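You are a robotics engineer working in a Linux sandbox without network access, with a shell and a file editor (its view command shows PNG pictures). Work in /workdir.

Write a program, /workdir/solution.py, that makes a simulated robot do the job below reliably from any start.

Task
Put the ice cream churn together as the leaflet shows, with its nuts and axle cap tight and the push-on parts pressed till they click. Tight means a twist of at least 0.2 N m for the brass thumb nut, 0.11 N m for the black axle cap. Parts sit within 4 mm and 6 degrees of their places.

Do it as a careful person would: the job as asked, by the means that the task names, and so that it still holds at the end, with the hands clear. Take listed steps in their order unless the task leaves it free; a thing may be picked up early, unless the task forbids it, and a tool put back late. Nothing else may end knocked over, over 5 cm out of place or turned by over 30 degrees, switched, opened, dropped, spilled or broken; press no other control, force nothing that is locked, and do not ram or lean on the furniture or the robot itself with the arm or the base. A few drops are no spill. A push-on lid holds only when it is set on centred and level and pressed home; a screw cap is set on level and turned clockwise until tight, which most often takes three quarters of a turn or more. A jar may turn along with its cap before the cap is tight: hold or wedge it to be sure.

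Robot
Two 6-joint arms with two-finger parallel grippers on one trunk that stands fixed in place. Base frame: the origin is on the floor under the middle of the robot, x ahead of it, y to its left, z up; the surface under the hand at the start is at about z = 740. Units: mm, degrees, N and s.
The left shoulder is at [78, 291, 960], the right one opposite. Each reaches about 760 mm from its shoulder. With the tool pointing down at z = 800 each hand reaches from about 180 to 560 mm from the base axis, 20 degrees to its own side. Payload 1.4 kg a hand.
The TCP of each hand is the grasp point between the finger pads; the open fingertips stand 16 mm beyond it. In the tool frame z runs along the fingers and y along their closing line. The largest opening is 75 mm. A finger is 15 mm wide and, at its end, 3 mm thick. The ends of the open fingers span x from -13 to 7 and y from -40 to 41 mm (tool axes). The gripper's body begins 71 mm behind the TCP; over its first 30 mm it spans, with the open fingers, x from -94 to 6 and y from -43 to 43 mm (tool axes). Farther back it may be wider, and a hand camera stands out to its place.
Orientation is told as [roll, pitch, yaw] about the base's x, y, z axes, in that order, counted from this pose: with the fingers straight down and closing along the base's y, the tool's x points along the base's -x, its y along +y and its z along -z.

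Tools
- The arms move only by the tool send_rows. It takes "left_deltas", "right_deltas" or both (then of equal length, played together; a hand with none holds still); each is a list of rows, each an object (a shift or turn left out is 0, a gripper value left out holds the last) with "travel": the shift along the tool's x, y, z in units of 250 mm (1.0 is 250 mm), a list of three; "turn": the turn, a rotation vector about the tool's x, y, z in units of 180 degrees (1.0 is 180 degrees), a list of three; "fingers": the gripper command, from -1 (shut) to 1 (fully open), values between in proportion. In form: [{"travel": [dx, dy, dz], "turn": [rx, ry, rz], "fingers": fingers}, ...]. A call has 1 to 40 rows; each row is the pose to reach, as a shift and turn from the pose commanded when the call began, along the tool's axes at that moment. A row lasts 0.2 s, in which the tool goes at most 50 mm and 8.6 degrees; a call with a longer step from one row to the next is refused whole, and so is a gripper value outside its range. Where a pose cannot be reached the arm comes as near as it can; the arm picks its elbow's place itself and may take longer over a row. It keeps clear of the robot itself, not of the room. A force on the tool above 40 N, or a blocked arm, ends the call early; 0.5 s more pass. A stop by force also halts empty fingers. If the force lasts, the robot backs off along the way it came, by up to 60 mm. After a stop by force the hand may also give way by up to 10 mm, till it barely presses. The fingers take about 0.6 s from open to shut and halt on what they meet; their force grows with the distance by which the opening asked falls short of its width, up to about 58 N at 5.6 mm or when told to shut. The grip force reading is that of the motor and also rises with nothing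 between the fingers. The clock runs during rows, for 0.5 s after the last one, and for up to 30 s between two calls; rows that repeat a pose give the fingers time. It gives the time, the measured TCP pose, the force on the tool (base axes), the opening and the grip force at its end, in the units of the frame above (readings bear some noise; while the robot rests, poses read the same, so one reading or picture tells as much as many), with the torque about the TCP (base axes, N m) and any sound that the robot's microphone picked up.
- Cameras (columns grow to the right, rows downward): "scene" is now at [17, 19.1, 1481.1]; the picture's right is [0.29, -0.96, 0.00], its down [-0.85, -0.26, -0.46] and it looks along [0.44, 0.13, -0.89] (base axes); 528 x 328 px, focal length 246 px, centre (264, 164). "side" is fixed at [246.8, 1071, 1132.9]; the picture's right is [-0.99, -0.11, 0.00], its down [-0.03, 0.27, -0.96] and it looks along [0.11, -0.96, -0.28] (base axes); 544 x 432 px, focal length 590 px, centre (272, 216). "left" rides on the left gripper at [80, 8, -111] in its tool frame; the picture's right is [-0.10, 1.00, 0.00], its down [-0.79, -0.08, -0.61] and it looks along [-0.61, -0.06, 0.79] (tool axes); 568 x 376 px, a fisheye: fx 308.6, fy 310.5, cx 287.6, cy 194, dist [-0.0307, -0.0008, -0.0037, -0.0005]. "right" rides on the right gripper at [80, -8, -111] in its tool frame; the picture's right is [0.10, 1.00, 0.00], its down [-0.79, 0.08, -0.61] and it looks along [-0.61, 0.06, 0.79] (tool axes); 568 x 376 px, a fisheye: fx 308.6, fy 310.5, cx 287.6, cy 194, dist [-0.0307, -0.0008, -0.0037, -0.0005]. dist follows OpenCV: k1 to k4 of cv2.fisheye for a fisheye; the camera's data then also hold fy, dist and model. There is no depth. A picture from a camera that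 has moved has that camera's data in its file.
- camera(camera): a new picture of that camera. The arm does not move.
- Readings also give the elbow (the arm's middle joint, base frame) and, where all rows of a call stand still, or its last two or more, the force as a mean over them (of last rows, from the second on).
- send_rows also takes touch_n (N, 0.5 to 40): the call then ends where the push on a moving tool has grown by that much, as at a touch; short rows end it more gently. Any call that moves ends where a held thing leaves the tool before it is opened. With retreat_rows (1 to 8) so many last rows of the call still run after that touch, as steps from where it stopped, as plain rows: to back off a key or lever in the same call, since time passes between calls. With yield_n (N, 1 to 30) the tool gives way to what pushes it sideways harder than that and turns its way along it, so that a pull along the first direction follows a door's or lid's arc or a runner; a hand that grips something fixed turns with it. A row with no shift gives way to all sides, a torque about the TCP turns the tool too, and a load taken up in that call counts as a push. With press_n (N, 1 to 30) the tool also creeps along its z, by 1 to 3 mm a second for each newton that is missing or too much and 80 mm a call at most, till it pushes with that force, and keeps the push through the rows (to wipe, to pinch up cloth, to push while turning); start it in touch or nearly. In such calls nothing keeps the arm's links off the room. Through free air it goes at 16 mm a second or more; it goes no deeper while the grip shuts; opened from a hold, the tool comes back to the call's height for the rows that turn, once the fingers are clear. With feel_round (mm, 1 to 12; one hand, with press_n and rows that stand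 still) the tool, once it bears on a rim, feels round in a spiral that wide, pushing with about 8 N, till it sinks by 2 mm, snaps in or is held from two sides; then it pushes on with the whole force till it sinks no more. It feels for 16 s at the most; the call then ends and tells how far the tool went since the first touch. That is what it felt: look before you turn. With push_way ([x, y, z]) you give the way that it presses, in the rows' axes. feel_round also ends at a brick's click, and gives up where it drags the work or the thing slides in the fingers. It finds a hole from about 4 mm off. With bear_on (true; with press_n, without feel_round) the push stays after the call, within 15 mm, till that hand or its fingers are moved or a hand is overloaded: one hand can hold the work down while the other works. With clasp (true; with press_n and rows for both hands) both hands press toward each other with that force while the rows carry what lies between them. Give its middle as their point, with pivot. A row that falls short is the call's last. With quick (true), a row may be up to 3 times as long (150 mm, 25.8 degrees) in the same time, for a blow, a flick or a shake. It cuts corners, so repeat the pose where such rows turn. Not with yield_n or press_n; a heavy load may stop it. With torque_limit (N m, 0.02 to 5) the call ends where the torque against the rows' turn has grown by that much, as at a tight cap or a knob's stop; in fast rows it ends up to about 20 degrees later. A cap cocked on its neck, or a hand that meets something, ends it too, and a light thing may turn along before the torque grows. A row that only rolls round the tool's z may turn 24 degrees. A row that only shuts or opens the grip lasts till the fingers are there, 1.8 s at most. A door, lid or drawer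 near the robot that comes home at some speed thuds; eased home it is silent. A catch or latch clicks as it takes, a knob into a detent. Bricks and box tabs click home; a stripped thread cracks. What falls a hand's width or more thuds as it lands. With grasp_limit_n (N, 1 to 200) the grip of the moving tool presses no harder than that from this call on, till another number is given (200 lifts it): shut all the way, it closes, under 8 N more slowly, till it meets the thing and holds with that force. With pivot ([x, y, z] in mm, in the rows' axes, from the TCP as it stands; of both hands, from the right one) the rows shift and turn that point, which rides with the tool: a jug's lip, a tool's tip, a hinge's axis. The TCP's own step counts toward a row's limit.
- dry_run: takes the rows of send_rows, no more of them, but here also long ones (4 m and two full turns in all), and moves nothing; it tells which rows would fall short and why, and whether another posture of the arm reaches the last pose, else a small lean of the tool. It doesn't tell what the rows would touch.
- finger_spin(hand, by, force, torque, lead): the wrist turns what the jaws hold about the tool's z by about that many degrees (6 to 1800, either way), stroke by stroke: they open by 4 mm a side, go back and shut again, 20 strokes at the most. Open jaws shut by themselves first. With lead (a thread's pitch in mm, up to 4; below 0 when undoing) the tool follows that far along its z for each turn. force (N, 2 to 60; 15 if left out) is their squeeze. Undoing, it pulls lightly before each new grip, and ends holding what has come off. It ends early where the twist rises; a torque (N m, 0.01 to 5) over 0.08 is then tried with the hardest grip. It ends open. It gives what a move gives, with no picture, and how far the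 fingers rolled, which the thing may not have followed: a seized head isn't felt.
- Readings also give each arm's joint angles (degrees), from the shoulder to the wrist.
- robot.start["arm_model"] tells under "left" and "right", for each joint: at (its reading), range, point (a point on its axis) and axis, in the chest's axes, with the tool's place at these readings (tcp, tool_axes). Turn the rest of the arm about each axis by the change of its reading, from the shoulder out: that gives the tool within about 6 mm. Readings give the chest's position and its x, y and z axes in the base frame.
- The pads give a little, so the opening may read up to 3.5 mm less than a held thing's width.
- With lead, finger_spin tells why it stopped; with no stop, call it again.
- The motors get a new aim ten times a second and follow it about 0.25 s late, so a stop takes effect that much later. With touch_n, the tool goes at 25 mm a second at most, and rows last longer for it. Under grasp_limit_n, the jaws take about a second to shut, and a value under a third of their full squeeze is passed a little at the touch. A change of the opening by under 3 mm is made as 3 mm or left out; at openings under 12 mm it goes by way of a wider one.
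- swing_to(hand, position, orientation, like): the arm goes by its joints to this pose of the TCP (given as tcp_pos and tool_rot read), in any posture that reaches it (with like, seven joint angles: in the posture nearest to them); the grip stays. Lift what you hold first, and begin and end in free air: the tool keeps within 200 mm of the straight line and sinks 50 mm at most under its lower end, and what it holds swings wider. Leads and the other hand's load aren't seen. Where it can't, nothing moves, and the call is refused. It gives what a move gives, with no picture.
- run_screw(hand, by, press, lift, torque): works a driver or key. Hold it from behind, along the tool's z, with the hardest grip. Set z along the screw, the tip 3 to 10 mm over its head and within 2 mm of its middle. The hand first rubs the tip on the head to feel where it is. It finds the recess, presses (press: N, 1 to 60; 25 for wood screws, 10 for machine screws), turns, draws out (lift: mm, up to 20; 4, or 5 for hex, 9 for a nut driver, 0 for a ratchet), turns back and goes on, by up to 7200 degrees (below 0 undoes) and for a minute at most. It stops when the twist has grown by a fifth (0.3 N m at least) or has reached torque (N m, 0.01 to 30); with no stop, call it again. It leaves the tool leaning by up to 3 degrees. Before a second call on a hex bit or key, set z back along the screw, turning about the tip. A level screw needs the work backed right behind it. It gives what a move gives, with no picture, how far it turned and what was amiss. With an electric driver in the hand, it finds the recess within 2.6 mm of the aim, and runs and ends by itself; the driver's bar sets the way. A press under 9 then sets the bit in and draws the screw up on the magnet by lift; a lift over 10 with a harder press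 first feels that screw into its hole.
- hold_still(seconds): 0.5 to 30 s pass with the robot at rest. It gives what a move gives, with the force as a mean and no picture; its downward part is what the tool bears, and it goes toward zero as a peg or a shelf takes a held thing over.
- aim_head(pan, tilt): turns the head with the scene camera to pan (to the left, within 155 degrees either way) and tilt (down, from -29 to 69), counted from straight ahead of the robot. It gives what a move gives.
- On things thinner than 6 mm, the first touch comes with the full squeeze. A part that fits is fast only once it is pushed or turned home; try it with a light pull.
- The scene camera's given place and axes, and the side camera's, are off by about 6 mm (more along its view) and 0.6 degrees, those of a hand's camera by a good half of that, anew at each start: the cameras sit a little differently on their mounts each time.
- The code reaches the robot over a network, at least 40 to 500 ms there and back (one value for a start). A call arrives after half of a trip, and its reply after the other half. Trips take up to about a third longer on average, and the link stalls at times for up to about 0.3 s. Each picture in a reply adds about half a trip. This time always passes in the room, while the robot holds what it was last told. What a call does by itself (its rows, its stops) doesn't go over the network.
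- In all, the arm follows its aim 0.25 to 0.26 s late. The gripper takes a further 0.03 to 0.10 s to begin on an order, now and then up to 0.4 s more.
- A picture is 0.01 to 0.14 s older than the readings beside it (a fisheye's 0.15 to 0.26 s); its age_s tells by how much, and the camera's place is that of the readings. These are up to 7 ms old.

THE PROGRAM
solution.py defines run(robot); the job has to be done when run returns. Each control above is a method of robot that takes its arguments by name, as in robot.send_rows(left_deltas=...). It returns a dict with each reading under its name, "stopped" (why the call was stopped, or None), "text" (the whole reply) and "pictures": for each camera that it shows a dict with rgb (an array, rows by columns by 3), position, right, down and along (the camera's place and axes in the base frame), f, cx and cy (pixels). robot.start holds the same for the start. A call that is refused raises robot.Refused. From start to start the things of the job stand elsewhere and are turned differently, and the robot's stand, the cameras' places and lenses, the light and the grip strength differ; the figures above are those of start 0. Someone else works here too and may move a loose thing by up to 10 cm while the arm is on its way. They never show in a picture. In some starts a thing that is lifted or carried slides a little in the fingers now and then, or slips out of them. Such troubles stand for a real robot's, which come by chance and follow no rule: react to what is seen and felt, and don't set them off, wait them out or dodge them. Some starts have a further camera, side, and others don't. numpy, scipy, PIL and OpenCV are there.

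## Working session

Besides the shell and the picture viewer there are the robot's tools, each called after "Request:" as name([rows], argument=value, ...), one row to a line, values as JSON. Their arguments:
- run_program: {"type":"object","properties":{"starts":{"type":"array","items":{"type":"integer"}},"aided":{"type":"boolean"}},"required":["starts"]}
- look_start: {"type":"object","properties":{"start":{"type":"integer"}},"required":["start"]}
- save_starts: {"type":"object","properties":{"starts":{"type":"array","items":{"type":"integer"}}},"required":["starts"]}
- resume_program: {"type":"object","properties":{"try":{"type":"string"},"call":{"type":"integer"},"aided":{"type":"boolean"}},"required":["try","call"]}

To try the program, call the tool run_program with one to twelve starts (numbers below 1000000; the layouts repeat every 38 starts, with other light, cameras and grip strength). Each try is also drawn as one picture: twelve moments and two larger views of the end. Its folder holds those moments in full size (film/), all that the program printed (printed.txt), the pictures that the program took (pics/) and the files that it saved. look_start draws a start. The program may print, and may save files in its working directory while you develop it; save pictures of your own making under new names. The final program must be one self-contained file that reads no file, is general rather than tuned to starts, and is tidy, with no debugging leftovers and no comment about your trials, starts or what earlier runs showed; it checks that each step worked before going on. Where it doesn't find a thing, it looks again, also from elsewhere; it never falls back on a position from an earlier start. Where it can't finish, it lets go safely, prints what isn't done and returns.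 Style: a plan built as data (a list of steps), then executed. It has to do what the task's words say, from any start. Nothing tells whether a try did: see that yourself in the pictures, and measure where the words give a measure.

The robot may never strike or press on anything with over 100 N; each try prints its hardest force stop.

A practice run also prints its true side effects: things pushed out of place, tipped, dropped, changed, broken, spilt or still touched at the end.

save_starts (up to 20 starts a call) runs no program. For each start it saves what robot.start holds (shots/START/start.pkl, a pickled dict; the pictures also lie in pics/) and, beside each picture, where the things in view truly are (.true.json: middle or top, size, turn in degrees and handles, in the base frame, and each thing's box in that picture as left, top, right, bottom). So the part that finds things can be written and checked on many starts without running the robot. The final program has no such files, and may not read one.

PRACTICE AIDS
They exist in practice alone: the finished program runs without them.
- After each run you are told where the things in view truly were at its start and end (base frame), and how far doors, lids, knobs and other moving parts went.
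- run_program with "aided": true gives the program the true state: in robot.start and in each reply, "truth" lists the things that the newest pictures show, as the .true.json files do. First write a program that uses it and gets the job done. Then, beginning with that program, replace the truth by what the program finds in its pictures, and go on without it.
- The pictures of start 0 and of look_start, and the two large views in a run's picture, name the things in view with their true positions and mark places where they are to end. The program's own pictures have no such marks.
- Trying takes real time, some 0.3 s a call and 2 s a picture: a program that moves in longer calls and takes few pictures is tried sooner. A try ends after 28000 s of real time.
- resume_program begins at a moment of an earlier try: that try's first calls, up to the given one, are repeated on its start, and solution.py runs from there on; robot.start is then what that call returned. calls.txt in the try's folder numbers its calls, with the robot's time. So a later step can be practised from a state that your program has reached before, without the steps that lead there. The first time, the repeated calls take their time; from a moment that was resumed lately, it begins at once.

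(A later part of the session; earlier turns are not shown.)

View /workdir/v/a.png

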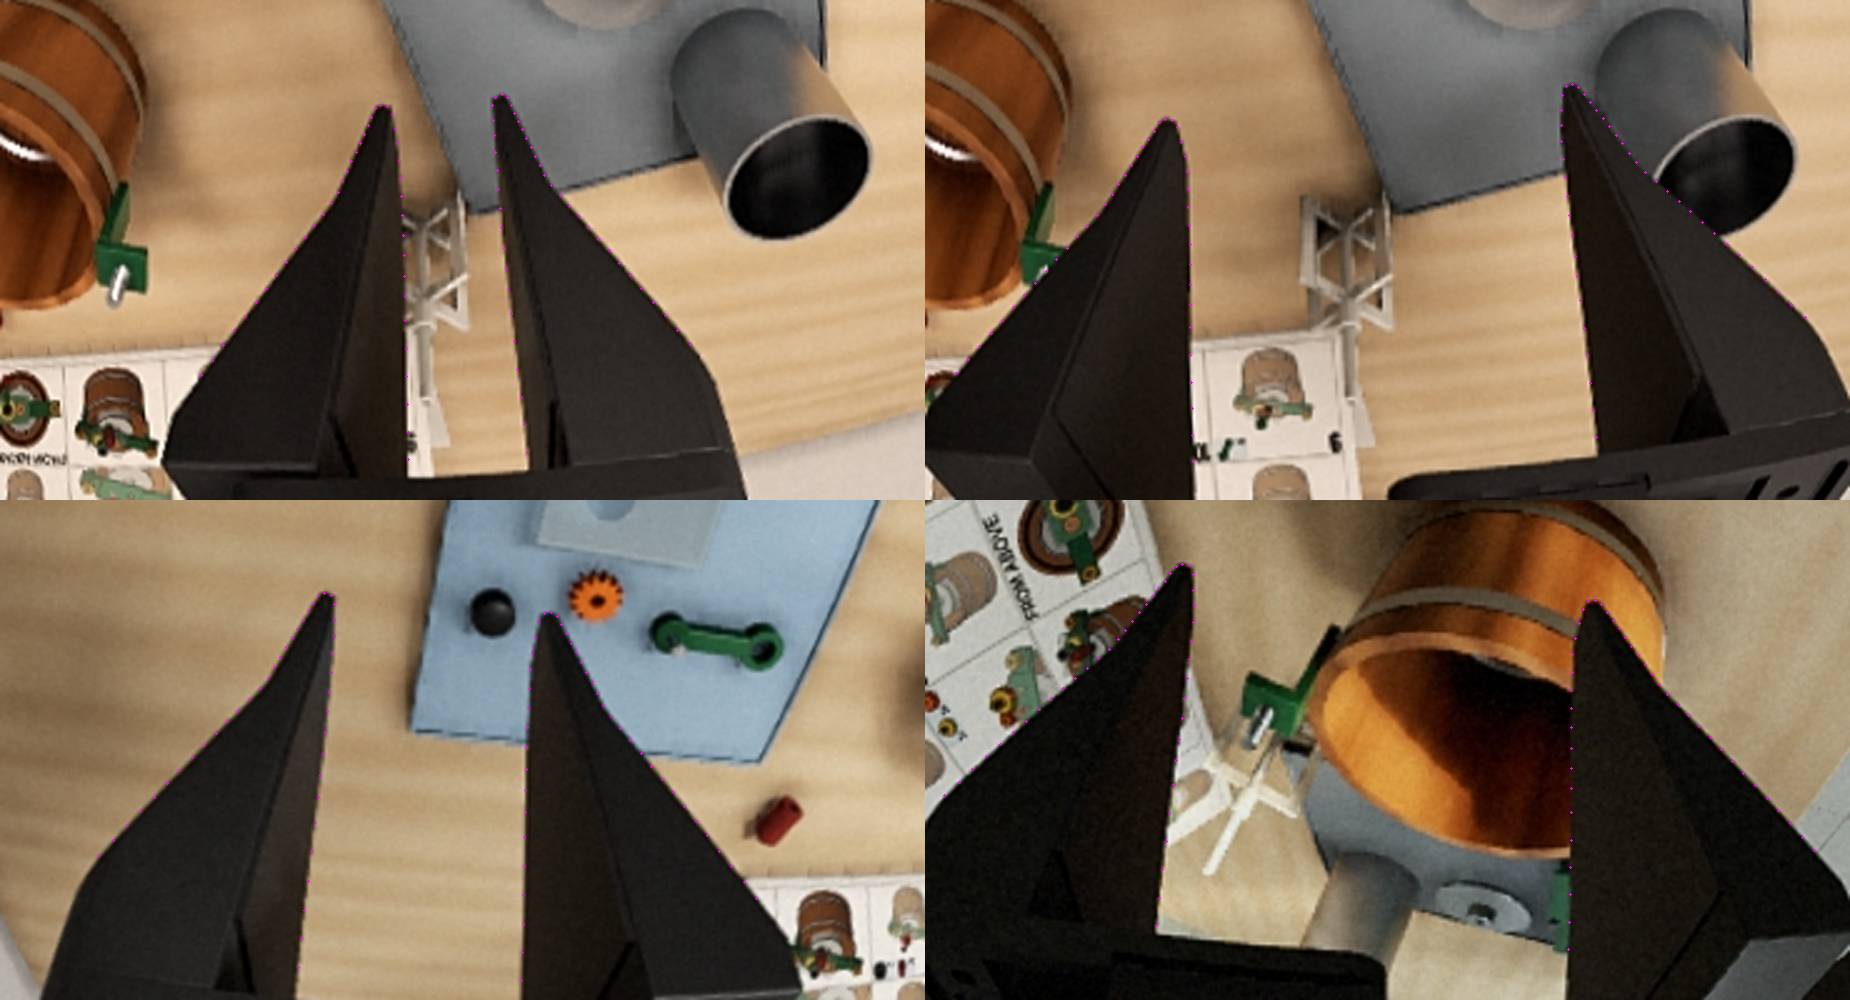

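```bash
cd /workdir && ls && ls src dev && cat build.py && cat src/a_geom.py src/b_kin.py src/c_view.py
```

```text
build.py
dev
mont.py
pics
runs
shots
solution.py
src
start0
tools_truth.py
v
dev:
a_geom0.py
ba.py
base0.py
cal008.pkl
collect1.py
collect2.py
core.py
kin0.py
lay.py
off.py
plot.py
rect.py
shapes0.py
t1.py
t10.py
t2.py
t3.py
t4.py
t5.py
t6.py
t7.py
t8.py
t9.py
views.py
vis0.py

src:
a_geom.py
b_kin.py
c_view.py
import glob,sys
def text(): return ''.join(open(f).read() for f in sorted(glob.glob('/workdir/src/[a-z]_*.py')))
if __name__=='__main__':
    t=text()
    open('/workdir/dev/core.py','w').write(t)
    if len(sys.argv)>1:
        for f in sys.argv[1:]:
            if f!='final': t+='\n\n'+open(f).read()
        open('/workdir/solution.py','w').write(t)
import itertools
from dataclasses import dataclass, field

import cv2
import numpy as np
from scipy.spatial.transform import Rotation


# ---------------------------------------------------------------- poses
# Lengths are in mm and angles in degrees. A pose is a 4 x 4 matrix; all
# helpers also take stacks of them.

X, Y, UP = np.eye(3)
TABLE = 740.0


def turn(vector):
    """Rotation matrix of a rotation vector."""
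    vector = np.asarray(vector, float)
    flat = Rotation.from_rotvec(np.radians(vector.reshape(-1, 3))).as_matrix()
    return flat.reshape(vector.shape[:-1] + (3, 3))


def turn_vector(matrix):
    flat = Rotation.from_matrix(matrix.reshape(-1, 3, 3)).as_rotvec(degrees=True)
    return flat.reshape(matrix.shape[:-1])


def pose(position=(0, 0, 0), rotation=np.eye(3)):
    position = np.asarray(position, float)
    out = np.zeros(np.broadcast_shapes(position.shape[:-1], rotation.shape[:-2]) + (4, 4))
    out[..., :3, :3], out[..., :3, 3], out[..., 3, 3] = rotation, position, 1
    return out


def plane_turn(i, j, degrees):
    a = np.radians(degrees)
    out = np.zeros(np.shape(a) + (4, 4)) + np.eye(4)
    out[..., i, i] = out[..., j, j] = np.cos(a)
    out[..., j, i], out[..., i, j] = np.sin(a), -np.sin(a)
    return out


def rx(degrees):
    return plane_turn(1, 2, degrees)


def ry(degrees):
    return plane_turn(2, 0, degrees)


def rz(degrees):
    return plane_turn(0, 1, degrees)


def at(x=0.0, y=0.0, z=0.0):
    return pose(np.stack(np.broadcast_arrays(x, y, z), -1))


def origin(t):
    return t[..., :3, 3]


def axis(t, i=2):
    return t[..., :3, i]


def inv(t):
    back = np.swapaxes(t[..., :3, :3], -1, -2)
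    return pose(-(back @ t[..., :3, 3:])[..., 0], back)


def rotate(t, vectors):
    return np.asarray(vectors) @ np.swapaxes(t[..., :3, :3], -1, -2)


def apply(t, points):
    """One point, or rows of points, carried by each pose."""
    return rotate(t, points) + (origin(t) if np.ndim(points) == 1 else origin(t)[..., None, :])


def twist(v):
    """Pose of a shift and a rotation vector."""
    v = np.asarray(v, float)
    return pose(v[..., :3], turn(v[..., 3:]))


def untwist(t):
    return np.concatenate([origin(t), turn_vector(t[..., :3, :3])], -1)


def norm(v):
    return np.sqrt(np.square(v).sum(-1))


def dot(a, b):
    return (a * b).sum(-1)


def unit(v):
    return v / np.maximum(norm(v), 1e-9)[..., None]


def wrap(degrees, period=360.0):
    return (degrees + period / 2) % period - period / 2


def heading(v):
    return np.degrees(np.arctan2(v[..., 1], v[..., 0]))


def angle(a, b):
    return np.degrees(np.arccos(np.clip(dot(unit(a), unit(b)), -1, 1)))


def grid(*values):
    """All combinations of the values, one flat array for each argument."""
    return [g.ravel() for g in np.meshgrid(*values, indexing="ij")]


# ---------------------------------------------------------------- the arms' geometry

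SIDES = {"left": 1, "right": -1}
JOINT_RANGE = np.array([[-100, 100], [-40, 118], [24, 160], [-88, 88], [2, 178], [-118, 118.0]])
WRIST_TO_TCP = np.array([44.0, 0.0, 166.3])


def links(side, q):
    """Poses of the six joints and of the tool."""
    q = np.moveaxis(np.asarray(q, float), -1, 0)
    steps = [at(60, 300 * side, 960) @ rz(-side * q[0]), at(20) @ ry(q[1]), at(z=264) @ ry(q[2]),
             at(-60, 0, 245) @ ry(q[3]), at(z=74) @ rx(-side * (q[4] - 90)), rz(-side * q[5]),
             pose(WRIST_TO_TCP)]
    return list(itertools.accumulate(steps, np.matmul))


def joints_for(side, tool):
    """Joint angles of a tool pose; NaN where it is too far away."""
    wrist = apply(tool, -WRIST_TO_TCP) - [60, 300 * side, 960]
    swing = heading(wrist)
    m = rz(-swing) @ tool
    pitch = np.arctan2(m[..., 0, 2], m[..., 2, 2]) % (2 * np.pi)
    out = norm(wrist[..., :2]) - 20 - 74 * np.sin(pitch)
    up = wrist[..., 2] - 74 * np.cos(pitch)
    forearm = np.hypot(60, 245)
    cosine = (out ** 2 + up ** 2 - 264 ** 2 - forearm ** 2) / (2 * 264 * forearm)
    bend = np.arccos(np.where(abs(cosine) <= 1, cosine, np.nan))
    q2 = np.arctan2(out, up) - np.arctan2(forearm * np.sin(bend), 264 + forearm * np.cos(bend))
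    q3 = bend + np.arctan2(60, 245)
    q5 = np.pi / 2 + side * np.arcsin(np.clip(m[..., 1, 2], -1, 1))
    q6 = -side * np.arctan2(m[..., 1, 0], m[..., 1, 1])
    return np.degrees(np.stack([np.radians(-side * swing), q2, q3, pitch - q2 - q3, q5, q6], -1))


def joint_margin(q):
    """Degrees to the nearest end of a joint's range; negative beyond it."""
    return np.nan_to_num(np.minimum(q - JOINT_RANGE[:, 0], JOINT_RANGE[:, 1] - q).min(-1), nan=-99.0)


def joint_axes(side, frames):
    return [sign * axis(f, i) for f, (sign, i)
            in zip(frames, [(-side, 2), (1, 1), (1, 1), (1, 1), (-side, 0), (-side, 2)])]


def joint_torques(side, frames, point, force, moment=np.zeros(3)):
    """What a force (N) at a point and a moment (N m) put on each joint."""
    return np.stack([dot(np.cross(point - origin(f), force) / 1000 + moment, a)
                     for f, a in zip(frames, joint_axes(side, frames))], -1)


def droop(side, q):
    """How far the links hang beyond what the motors read, by flex and play."""
    f = links(side, q)
    masses = [(1.2, (origin(f[1]) + origin(f[2])) / 2), (1.0, (origin(f[2]) + origin(f[3])) / 2),
              (0.45, apply(f[3], 52 * UP)), (0.4, apply(f[4], 26 * UP)), (0.6, apply(f[5], 4 * X + 86 * UP))]
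    load = sum(joint_torques(side, f, centre, -9.81 * mass * UP) * (np.arange(6) <= link)
               for link, (mass, centre) in enumerate(masses, 1))
    return load * [0, 0.035, 0, 0.3, 0.9, 0] + np.tanh(load / 0.03) * [0, 0, 0, 0.12, 0, 0]


class Calibration:
    """How one arm and its camera truly stand, given what the motors read.

    `errors` holds six numbers each for the stand, the joints' zeros and the camera's mount.
    """

    USUAL = np.r_[0, 0, 0, 0, -0.9, 0, np.zeros(12)]
    SPREAD = np.array([3, 3, 3, 0.15, 0.35, 0.05, 0.4, 0.7, 0.5, 4, 1.5, 2.5, 3, 3, 4, 0.3, 0.3, 0.3])
    READY = np.array([0, 5, 95, 80, 90, 0.0])
    SHOULDER_PLAY = 0.15

    def __init__(self, side, mount, errors=USUAL):
        self.side, self.given_mount, self.errors = side, mount, errors
        self.zeros = errors[6:12]
        self.mount = mount @ twist(errors[12:])
        read, true = origin(links(side, [self.READY, self.READY + self.zeros])[-1])
        self.stand = pose(read) @ twist(errors[:6]) @ pose(-true)

    def changed(self, by):
        return Calibration(self.side, self.given_mount, self.errors + by)

    def true_joints(self, q, swing=0):
        """`swing` is the sign of the shoulder's last move, which sets its play."""
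        q = q + self.zeros - np.multiply.outer(swing * self.SHOULDER_PLAY, np.eye(6)[0])
        return q + droop(self.side, q)

    def tool(self, q, swing=0):
        return self.stand @ links(self.side, self.true_joints(q, swing))[-1]

    def rough_joints(self, tool):
        return joints_for(self.side, inv(self.stand) @ tool) - self.zeros

    def joints(self, tool, swing=0):
        q = self.rough_joints(tool)
        return 2 * q + self.zeros - self.true_joints(q, swing)


# ---------------------------------------------------------------- pictures

def sample(image, pixels):
    flat = np.asarray(pixels, np.float32).reshape(-1, 2)
    rows = np.pad(flat, ((0, 512 - len(flat) % 512), (0, 0))).reshape(-1, 512, 2)
    out = cv2.remap(image, rows, None, cv2.INTER_LINEAR, borderMode=cv2.BORDER_CONSTANT)
    return out.reshape((-1,) + image.shape[2:])[:len(flat)].reshape(pixels.shape[:-1] + image.shape[2:])


class View:
    """A picture of a hand's fisheye camera, with the posture that it was taken in."""

    def __init__(self, arm, picture):
        self.arm, self.q, self.swing, self.opening = arm, arm.q, arm.swing, arm.opening
        self.rgb = np.asarray(picture["rgb"], np.uint8)
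        self.focal = np.array([picture["f"], picture["fy"]], np.float32)
        self.centre = np.array([picture["cx"], picture["cy"]], np.float32)
        self.dist = [float(k) for k in picture["dist"]]
        self.place()

    def place(self):
        self.tool = self.arm.calibration.tool(self.q, self.swing)
        self.camera = self.tool @ self.arm.calibration.mount

    def bend(self, theta):
        k, t = self.dist, np.minimum(theta * theta, 2.5)
        return 1 + t * (k[0] + t * (k[1] + t * (k[2] + t * k[3])))

    def project(self, p):
        """Pixels of points given in the camera's frame."""
        r = np.hypot(p[..., 0], p[..., 1]) + 1e-6
        theta = np.arctan2(r, p[..., 2])
        return p[..., :2] * (theta * self.bend(theta) / r)[..., None] * self.focal + self.centre

    def rays(self, pixels):
        flat = (pixels - self.centre) / self.focal
        theta = norm(flat)
        for _ in range(4):
            theta = norm(flat) / self.bend(theta)
        return np.concatenate([unit(flat) * np.sin(theta)[..., None], np.cos(theta)[..., None]], -1)


def camera_slopes(arm, views):
    """How each view's camera moves, in its own frame, with each of the arm's errors."""
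    q, swing = np.array([v.q for v in views]), np.array([v.swing for v in views])
    cameras = np.array([c.tool(q, swing) @ c.mount for c in
                        [arm.calibration] + [arm.calibration.changed(0.01 * e) for e in np.eye(18)]])
    mine = np.array([v.arm is arm for v in views])
    return np.moveaxis(untwist(inv(cameras[0]) @ cameras[1:]), 0, -1) / 0.01 * mine[:, None, None]


def matched_rays(views):
    """Pairs of views and the rays along which both see the same detail."""
    sift, found = cv2.SIFT_create(500, contrastThreshold=0.025), []
    for view in views:
        keys, marks = sift.detectAndCompute(cv2.cvtColor(view.rgb, cv2.COLOR_RGB2GRAY), None)
        found.append((np.array([k.pt for k in keys]) - 0.25, marks))
    pairs, rays = [], []
    for i, j in itertools.combinations(range(len(views)), 2):
        if min(len(found[i][0]), len(found[j][0])) > 1:
            for best, second in cv2.BFMatcher().knnMatch(found[i][1], found[j][1], k=2):
                a, b = found[i][0][best.queryIdx], found[j][0][best.trainIdx]
                if best.distance < 0.7 * second.distance and norm(a - b) > 8:
                    pairs.append((i, j))
                    rays.append((views[i].rays(a), views[j].rays(b)))
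    return np.array(pairs), np.array(rays)


def calibrate_by_details(arms, views):
    """First calibration: rays to the same detail have to meet."""
    pairs, rays = matched_rays(views)

    def misses(cameras):
        way = (cameras[pairs][..., :3, :3] @ rays[..., None])[..., 0]
        base = unit(origin(cameras)[pairs[:, 0]] - origin(cameras)[pairs[:, 1]])
        planes = np.cross(way, base[:, None])
        return np.degrees(dot(planes[:, 0], way[:, 1]) / norm(norm(planes)))

    spread = np.tile(Calibration.SPREAD, len(arms))
    for scale in np.geomspace(3, 0.15, 12):
        cameras = np.array([v.camera for v in views])
        slopes = np.concatenate([camera_slopes(arm, views) for arm in arms], -1)
        miss = misses(cameras)
        slope = np.array([misses(cameras @ twist(0.01 * s)) - miss for s in np.moveaxis(slopes, -1, 0)]).T / 0.01
        off = np.concatenate([arm.calibration.errors - Calibration.USUAL for arm in arms])
        step = np.zeros(len(off))
        for _ in range(4):
            weight = 0.3 / (scale ** 2 + (miss + slope @ step) ** 2) / (1 + ((miss + slope @ step) / scale / 3) ** 2)
            step = -np.linalg.solve(slope.T * weight @ slope + np.diag(spread ** -2),
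                                    slope.T * weight @ miss + off / spread ** 2)
        for arm, change in zip(arms, step.reshape(len(arms), -1)):
            arm.calibration = arm.calibration.changed(change)
        for view in views:
            view.place()
    return len(miss), np.mean(abs(miss) < 0.3)
```

```bash
cd /workdir && cat dev/off.py dev/collect2.py dev/vis0.py dev/shapes0.py
```

```text
from core import *
import pickle,glob,time,sys,types
sys.path.insert(0,'/workdir'); from mont import mont
np.set_printoptions(precision=2,suppress=True,linewidth=220)
def campose(pic):
    R=np.array([pic['right'],pic['down'],pic['along']],float).T; u,_,v=np.linalg.svd(R); return pose(pic['position'],u@v)
class A: held=None; swing=0; opening=75.
def load(run,tags=False):
    L=pickle.load(open(run+'/log.pkl','rb')); arms={}; views=[]; T={}
    for e in L:
        if e['tag'] and not tags: continue
        h=e['h']; p=e['pic']; p['rgb']=cv2.imdecode(p['rgb'],1)
        if h not in arms:
            a=arms[h]=A(); a.name=h; a.side=SIDES[h]; a.calibration=Calibration(SIDES[h],inv(links(SIDES[h],e['q'])[-1])@campose(p)); a.q=np.array([-50.]*6)
        a=arms[h]; a.swing=np.sign(e['q'][0]-a.q[0]); a.q=e['q']; views.append(View(a,p)); views[-1].e=e
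        for t in e['truth']:
            if not any(n==t['name'] and norm(np.subtract(c,t['centre']))<5 for n,c in T): T[(t['name'],tuple(t['centre']))]=t
    return list(arms.values()),views,list(T.values())
RUNS=sorted(glob.glob('/workdir/runs/01[12]_*'))
import pickle
SURVEY=[[-33, 30, 81, 79, 53, 92], [13, 10, 96, 72, 59, 109], [35, 12, 76, 73, 99, 97], [37, -1, 109, 64, 112, 82], [60, 16, 98, 72, 130, -109], [47, 19, 79, 70, 122, -105], [0, 17, 83, 81, 128, -96], [-25, -6, 119, 30, 99, -107], [-29, -11, 105, 59, 88, -76], [-5, 5, 88, 78, 83, -10]]
PARK=[-50,-5,100,80,90,0]
def run(robot):
    last=robot.start; log=[]
    def read(h): r=last[h+'_tool_rot']; return pose(last[h+'_tcp_pos'])@rz(r[2])@ry(r[1])@rx(r[0])@ry(180)
    cmd={h:joints_for(SIDES[h],read(h)) for h in SIDES}
    def go(h,q,f=1):
        nonlocal last
        q=np.array(q,float); s=SIDES[h]; Q=np.linspace(cmd[h],q,50); T=links(s,Q)[-1]; d=untwist(inv(T[:-1])@T[1:])
        n=int(max(norm(d[:,:3]).max()/45,norm(d[:,3:]).max()/8)*49)+1; Q=list(np.linspace(cmd[h],q,n+1)[1:])+[q]*3
        for i in range(0,len(Q),20):
            d=untwist(inv(links(s,cmd[h])[-1])@links(s,Q[i:i+20])[-1]); cmd[h]=Q[i:i+20][-1]
            last=robot.send_rows(**{h+'_deltas':[dict(travel=list(v[:3]/250),turn=list(v[3:]/180),fingers=f) for v in d]})
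            if last['stopped']: print(last['stopped'])
    def cam(h,tag=''):
        r=robot.camera(camera=h); p=dict(r['pictures'][h]); p['rgb']=cv2.imencode('.png',p['rgb'])[1]
        log.append(dict(h=h,pic=p,q=joints_for(SIDES[h],read(h)),cmd=cmd[h],truth=r.get('truth'),tag=tag,all={k:joints_for(SIDES[k],read(k)) for k in SIDES}))
    for h in SIDES: go(h,PARK)
    for h in SIDES:
        for q in SURVEY: go(h,q); cam(h)
        go(h,PARK)
    if robot.start['truth'][0]['centre'][1]>200:
        go('right',joints_for(-1,at(330,-50,990)@rz(80)@ry(-70)@ry(180)))
        for yaw in (-90,0,80):
            go('left',joints_for(1,at(320,130,960)@rz(yaw)@ry(180))); cam('right','other')
    pickle.dump(log,open('log.pkl','wb'))
EXTRA=True
import sys
from a_geom0 import *
import pickle
np.set_printoptions(precision=2,suppress=True,linewidth=200)
SIDE={'left':1,'right':-1}
def rpy2R(r): return rz(r[2])@ry(r[1])@rx(r[0])@DOWN_TOOL
def fk(h,q,frames=False):
    s=SIDE[h]; R=rz(-s*q[0]); p0=np.array([60,300.*s,960]); A=[(p0,-s*UP)]; p=p0+R@[20,0,0]
    A.append((p,R[:,1])); R=R@ry(q[1]); p=p+R@[0,0,264]
    A.append((p,R[:,1])); R=R@ry(q[2]); p=p+R@[-60,0,245]
    A.append((p,R[:,1])); R=R@ry(q[3]); p=p+R@[0,0,74]
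    A.append((p,-s*R[:,0])); R=R@rx(-s*(q[4]-90)); A.append((p,-s*R[:,2])); R=R@rz(-s*q[5]); p=p+R@[44,0,166.3]
    return (pose(p,R),A) if frames else pose(p,R)
def ik(h,T):
    p,R=T[:3,3],T[:3,:3]
    s=SIDE[h]; w=p-R@[44,0,166.3]-[60,300*s,960]
    az=heading(w); M=rz(-az)@R
    phi,b,c=Rotation.from_matrix(M).as_euler('YXZ',degrees=True); phi=phi%360
    r=np.hypot(w[0],w[1])-20-74*np.sin(np.radians(phi)); z=w[2]-74*np.cos(np.radians(phi))
    L=np.hypot(60,245); k=(r*r+z*z-264**2-L*L)/(2*264*L)
    if abs(k)>1: return None
    e=np.arccos(k); q2=np.degrees(np.arctan2(r,z)-np.arctan2(L*np.sin(e),264+L*np.cos(e))); q3=np.degrees(e+np.arctan2(60,245))
    return np.array([-s*az,q2,q3,phi-q2-q3,90-s*b,-s*c])
def campose(pic):
    R=np.array([pic['right'],pic['down'],pic['along']],float).T; u,_,v=np.linalg.svd(R); return pose(pic['position'],u@v)
class Lens:
    def __init__(s,pic):
        s.f=np.array([pic['f'],pic.get('fy',pic['f'])]); s.c=np.array([pic['cx'],pic['cy']]); s.k=pic.get('dist') if pic.get('model')=='fisheye' else None
    def project(s,P):
        if s.k is None: return P[...,:2]/np.maximum(P[...,2:],1e-3)*s.f+s.c
        r=np.hypot(P[...,0],P[...,1])+1e-9; t=np.arctan2(r,P[...,2]); t2=np.minimum(t*t,2.5); k=s.k
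        return P[...,:2]*(t*(1+t2*(k[0]+t2*(k[1]+t2*(k[2]+t2*k[3]))))/r)[...,None]*s.f+s.c
class Shape:
    def __init__(s,step=4): s.P=[];s.T=[];s.cones=[];s.discs=[];s.boxes=[];s.step=step;s.sil=[]
    def line(s,a,b,n=None):
        a,b=np.array(a,float),np.array(b,float); n=n or max(1,int(norm(b-a)/s.step+0.013))
        t=(np.arange(n)+.5)/n; s.P.append(a+t[:,None]*(b-a)); s.T.append(np.tile(unit(b-a),(n,1))); return s
    def ring(s,r,z,at=(0,0),n=None):
        n=n or max(10,int(2*np.pi*r/s.step)); a=np.arange(n)*2*np.pi/n
        s.P.append(np.c_[at[0]+r*np.cos(a),at[1]+r*np.sin(a),a*0+z]); s.T.append(np.c_[-np.sin(a),np.cos(a),a*0]); return s
    def rect(s,x0,x1,y0,y1,z,n=(None,None)):
        c=[(x0,y0,z),(x1,y0,z),(x1,y1,z),(x0,y1,z)]
        for i in range(4): s.line(c[i],c[(i+1)%4],n[i%2])
        return s
    def box(s,x0,x1,y0,y1,z0,z1,edges='tbv',n=(None,None,None)):
        s.boxes.append((min(x0,x1),min(y0,y1),z0,max(x0,x1),max(y0,y1),z1))
        if 't' in edges: s.rect(x0,x1,y0,y1,z1,n)
        if 'b' in edges: s.rect(x0,x1,y0,y1,z0,n)
        if 'v' in edges:
            for x in(x0,x1):
                for y in(y0,y1): s.line((x,y,z0),(x,y,z1),n[2])
        return s
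    def wall(s,r0,z0,r1,z1,at=(0,0),n=None):
        s.cones.append((at[0],at[1],r0,z0,r1,z1)); n=max(1,int((z1-z0)/s.step)) if n is None else n
        for t in (np.arange(n)+.5)/max(n,1): s.sil.append((at[0],at[1],z0+t*(z1-z0),r0+t*(r1-r0),(r1-r0)/(z1-z0)))
        return s
    def disc(s,r0,r1,z,at=(0,0)): s.discs.append((at[0],at[1],r0,r1,z)); return s
    def done(s):
        s.P=np.concatenate(s.P); s.T=np.concatenate(s.T); s.sil=np.array(s.sil,float).reshape(-1,5); return s
    def edges(s,eye):
        if not len(s.sil): return s.P,s.T
        c=s.sil[:,:3]; r=s.sil[:,3]; k=s.sil[:,4]; d=eye-c; D=np.hypot(d[:,0],d[:,1])+1e-6
        cosa=(r+k*d[:,2])/D; a0=np.arctan2(d[:,1],d[:,0]); da=np.arccos(np.clip(cosa,-1,1)); P=[s.P];T=[s.T]
        for a in(a0-da,a0+da):
            u=np.c_[np.cos(a),np.sin(a),a*0]; P.append(c+r[:,None]*u); T.append(unit(u*k[:,None]+UP)*(abs(cosa)<.97)[:,None])
        return np.concatenate(P),np.concatenate(T)
    def hides(s,P,eye,eps=0.6):
        d=eye-P; L=norm(d); d=d/L[:,None]; d[abs(d)<1e-9]=1e-9; hit=np.zeros(len(P),bool)
        for b in s.boxes:
            t0=(np.array(b[:3])+.1-P)/d; t1=(np.array(b[3:])-.1-P)/d; a=np.minimum(t0,t1).max(1); e=np.maximum(t0,t1).min(1); hit|=(e>a)&(e>0)&(a<L)
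        for x,y,r0,r1,z in s.discs:
            t=(z-P[:,2])/d[:,2]; r=np.hypot(P[:,0]+t*d[:,0]-x,P[:,1]+t*d[:,1]-y); hit|=(t>eps)&(t<L)&(r>=r0)&(r<r1)
        for x,y,r0,z0,r1,z1 in s.cones:
            k=(r1-r0)/(z1-z0); px,py=P[:,0]-x,P[:,1]-y; r=r0-.05+k*(P[:,2]-z0)
            A=d[:,0]**2+d[:,1]**2-(k*d[:,2])**2; B=px*d[:,0]+py*d[:,1]-r*k*d[:,2]; C=px*px+py*py-r*r; D=B*B-A*C; q=np.sqrt(np.maximum(D,0))
            for t in((-B-q)/A,(-B+q)/A):
                z=P[:,2]+t*d[:,2]; hit|=(D>0)&(t>eps)&(t<L)&(z>z0)&(z<z1)
        return hit
def sample(img,uv):
    sh=uv.shape[:-1]; uv=uv.reshape(-1,2).astype(np.float32); n=len(uv); w=1024; pad=(-n)%w
    m=np.concatenate([uv,np.zeros((pad,2),np.float32)]).reshape(-1,w,2)
    o=cv2.remap(img,m,None,cv2.INTER_LINEAR,borderMode=cv2.BORDER_CONSTANT)
    return o.reshape((-1,)+img.shape[2:])[:n].reshape(sh+img.shape[2:])
def profile(img,uv,nrm,reach,step=0.5):
    o=np.arange(-reach-1,reach+1.01,step); tan=np.c_[-nrm[:,1],nrm[:,0]]
    g=uv[:,None,None]+o[None,None,:,None]*nrm[:,None,None]+np.array([-1.2,0,1.2])[None,:,None,None]*tan[:,None,None]
    v=sample(img,g).mean(1); d=v[:,2:]-v[:,:-2]
    return o[1:-1],norm(d)/(2*step)
def peaks(img,uv,nrm,reach,floor=4):
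    o,g=profile(img,uv,nrm,reach); a,b,c=g[:,:-2],g[:,1:-1],g[:,2:]; o=o[1:-1]
    pk=(b>a)&(b>=c)&(b>floor); sc=np.where(pk,np.sqrt(b)*np.exp(-.5*(o/(.6*reach))**2),0); i=sc.argmax(1); k=np.arange(len(i))
    a,b,c=a[k,i],b[k,i],c[k,i]
    return o[i]+.5*.5*(a-c)/np.minimum(a-2*b+c,-1e-6)*(sc[k,i]>0),b*(sc[k,i]>0)
def load(run):
    L=pickle.load(open(f'/workdir/runs/{run}/log.pkl','rb')); return L
def truthpose(t): return pose(np.array(t['centre'])-[0,0,t['size'][2]/2],rz(t['yaw']))
from vis0 import *
def cyl(s,r,z0,z1,at=(0,0),bore=0,bottom=True,top=True):
    s.wall(r,z0,r,z1,at).disc(bore,r,z1,at)
    if top: s.ring(r,z1,at)
    if bottom: s.ring(r,z0,at)
    if bore: s.ring(bore,z1,at).wall(bore+.1,z0,bore+.1,z1,at,0)
    return s
def pail(r0=70.3,r1=78,h=111.5,ri=69.8,a0=18.7,a1=28.6,b0=85.2,b1=95.2,hp=1.1,ringo=50.3,ringi=44.5,ringz=13,bw=14,bx0=76.8,bx1=102,bx2=81.8,bz1=129,bz0=124,bzl=84,sx=90,sr=3.9,sz=147):
    s=Shape(6); R=lambda z: r0+(r1-r0)*z/h
    s.ring(r0,0).ring(r1,h).ring(ri,h).wall(r0,0,r1,h).wall(r0-8,0,ri+.1,h,n=0).disc(ri,r1,h).disc(0,r0-1,8)
    for z in(a0,a1,b0,b1): s.ring(R(z)+hp,z)
    s.ring(ringo,ringz).ring(ringi,ringz); s.step=3
    for k in(-1,1):
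        s.box(k*bx0,k*bx1,-bw,bw,bz0,bz1,'tv').box(k*bx0,k*bx2,-bw,bw,bzl,bz0,'bv').line((k*bx1,-bw,bz0),(k*bx1,bw,bz0))
        cyl(s,sr,bz1,sz,(k*sx,0),top=False)
    return s
def can(r=42,ri=39,h=100): return Shape(5).ring(r,h).ring(ri,h).ring(r,0).wall(r,0,r,h).disc(ri,r,h).disc(0,r,3)
def lid(r=45,z=8,k=13,zk=21,b=4.9): s=Shape(4).ring(r,z).disc(0,r,z); s.step=2.5; return cyl(s,k,z,zk,bore=b)
def bridge(L=103,w=16,h=8,x0=-20,x1=64,pw=27,ph=12,pz=8,hx=90,hr=4.7,cr=6,cx=0,ax=36,ar=4,az=46):
    s=Shape(3); s.box(-L,L,-w,w,0,h).box(x0,x1,-pw,pw,pz,ph); s.ring(hr,h,(hx,0)).ring(hr,h,(-hx,0)).ring(cr,ph,(cx,0)); return cyl(s,ar,ph,az,(ax,0),top=False)
def dasher(R=37,ri=27,t=2,h=71,hi=62,lo=8,cr=7,cz=88,sr=4,top=136):
    s=Shape(4)
    for k in(-1,1):
        for b in ((k*ri,k*R,0,h),(k*4,k*ri,hi,h),(k*4,k*ri,0,lo)):
            e='tbv' if b[2]==0 and b[3]==h else 'tb'
            s.box(b[0],b[1],-t,t,b[2],b[3],e).box(-t,t,b[0],b[1],b[2],b[3],e)
    cyl(s,cr,h,cz); cyl(s,sr,cz,top,top=False,bottom=False); return s.wall(sr,lo,sr,hi)
def big(r=22,h=8,r2=10,h2=14,r3=7.8,h3=26,r4=7,h4=28,b=4.3):
    s=Shape(2); s.wall(r,0,r,h,n=0).disc(0,r,h); cyl(s,r2,h,h2); cyl(s,r3,h2,h3,top=False,bottom=False); return s.ring(r4,h4).ring(b,h4)
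def small(b=4,h=10): return Shape(2).ring(b,h).disc(0,12,h).wall(12,0,12,10,n=0)
def nut(r=13.3,h=14.5,b=4.2,z0=2.5): return cyl(Shape(2.5),r,z0,h,bore=b)
def cap(r=11.7,h=12): return cyl(Shape(2.5),r,0,h)
def cover(a=45,b=30,h=19,x=14,r=12): return Shape(3).box(-a,a,-b,b,0,h).ring(r,h,(x,0))
def crank(y0=28.5,r0=14,b=8.3,h0=10,y1=-31.5,r1=11,h1=10,w=7,ha=9,pr=4,pz=23):
    s=Shape(2.5); cyl(s,r0,0,h0,(0,y0),b); cyl(s,r1,0,h1,(0,y1)); cyl(s,pr,h1,pz,(0,y1),top=False); s.box(-w,w,y1+9,y0-12,0,ha,'')
    for x in(-w,w):
        for z in(0,ha): s.line((x,y1+10,z),(x,y0-13,z))
    return s
def grip(r0=11,r1=12,z1=31,r2=6,z2=38,b=5): return Shape(2.5).ring(r0,0).ring(b,0).disc(0,r0,0).wall(r0,0,r1,z1).wall(r1,z1,r2,z2).disc(0,r2,z2).ring(r2,z2)
def board(a=120,b=150,h=10): return Shape(8).box(-a,a,-b,b,0,7.5,'b').rect(-a,a,-b,b,h)
F={'wooden churn pail':pail,'cream can':can,'can lid':lid,'green gear bridge':bridge,'white dasher':dasher,'large yellow gear':big,'small orange gear':small,'brass thumb nut':nut,'black axle cap':cap,'clear gear cover':cover,'green crank':crank,'blue gear board':board,'grey can board':board}
import inspect
def defaults(f): return {k:float(v.default) for k,v in inspect.signature(f).parameters.items()}
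```

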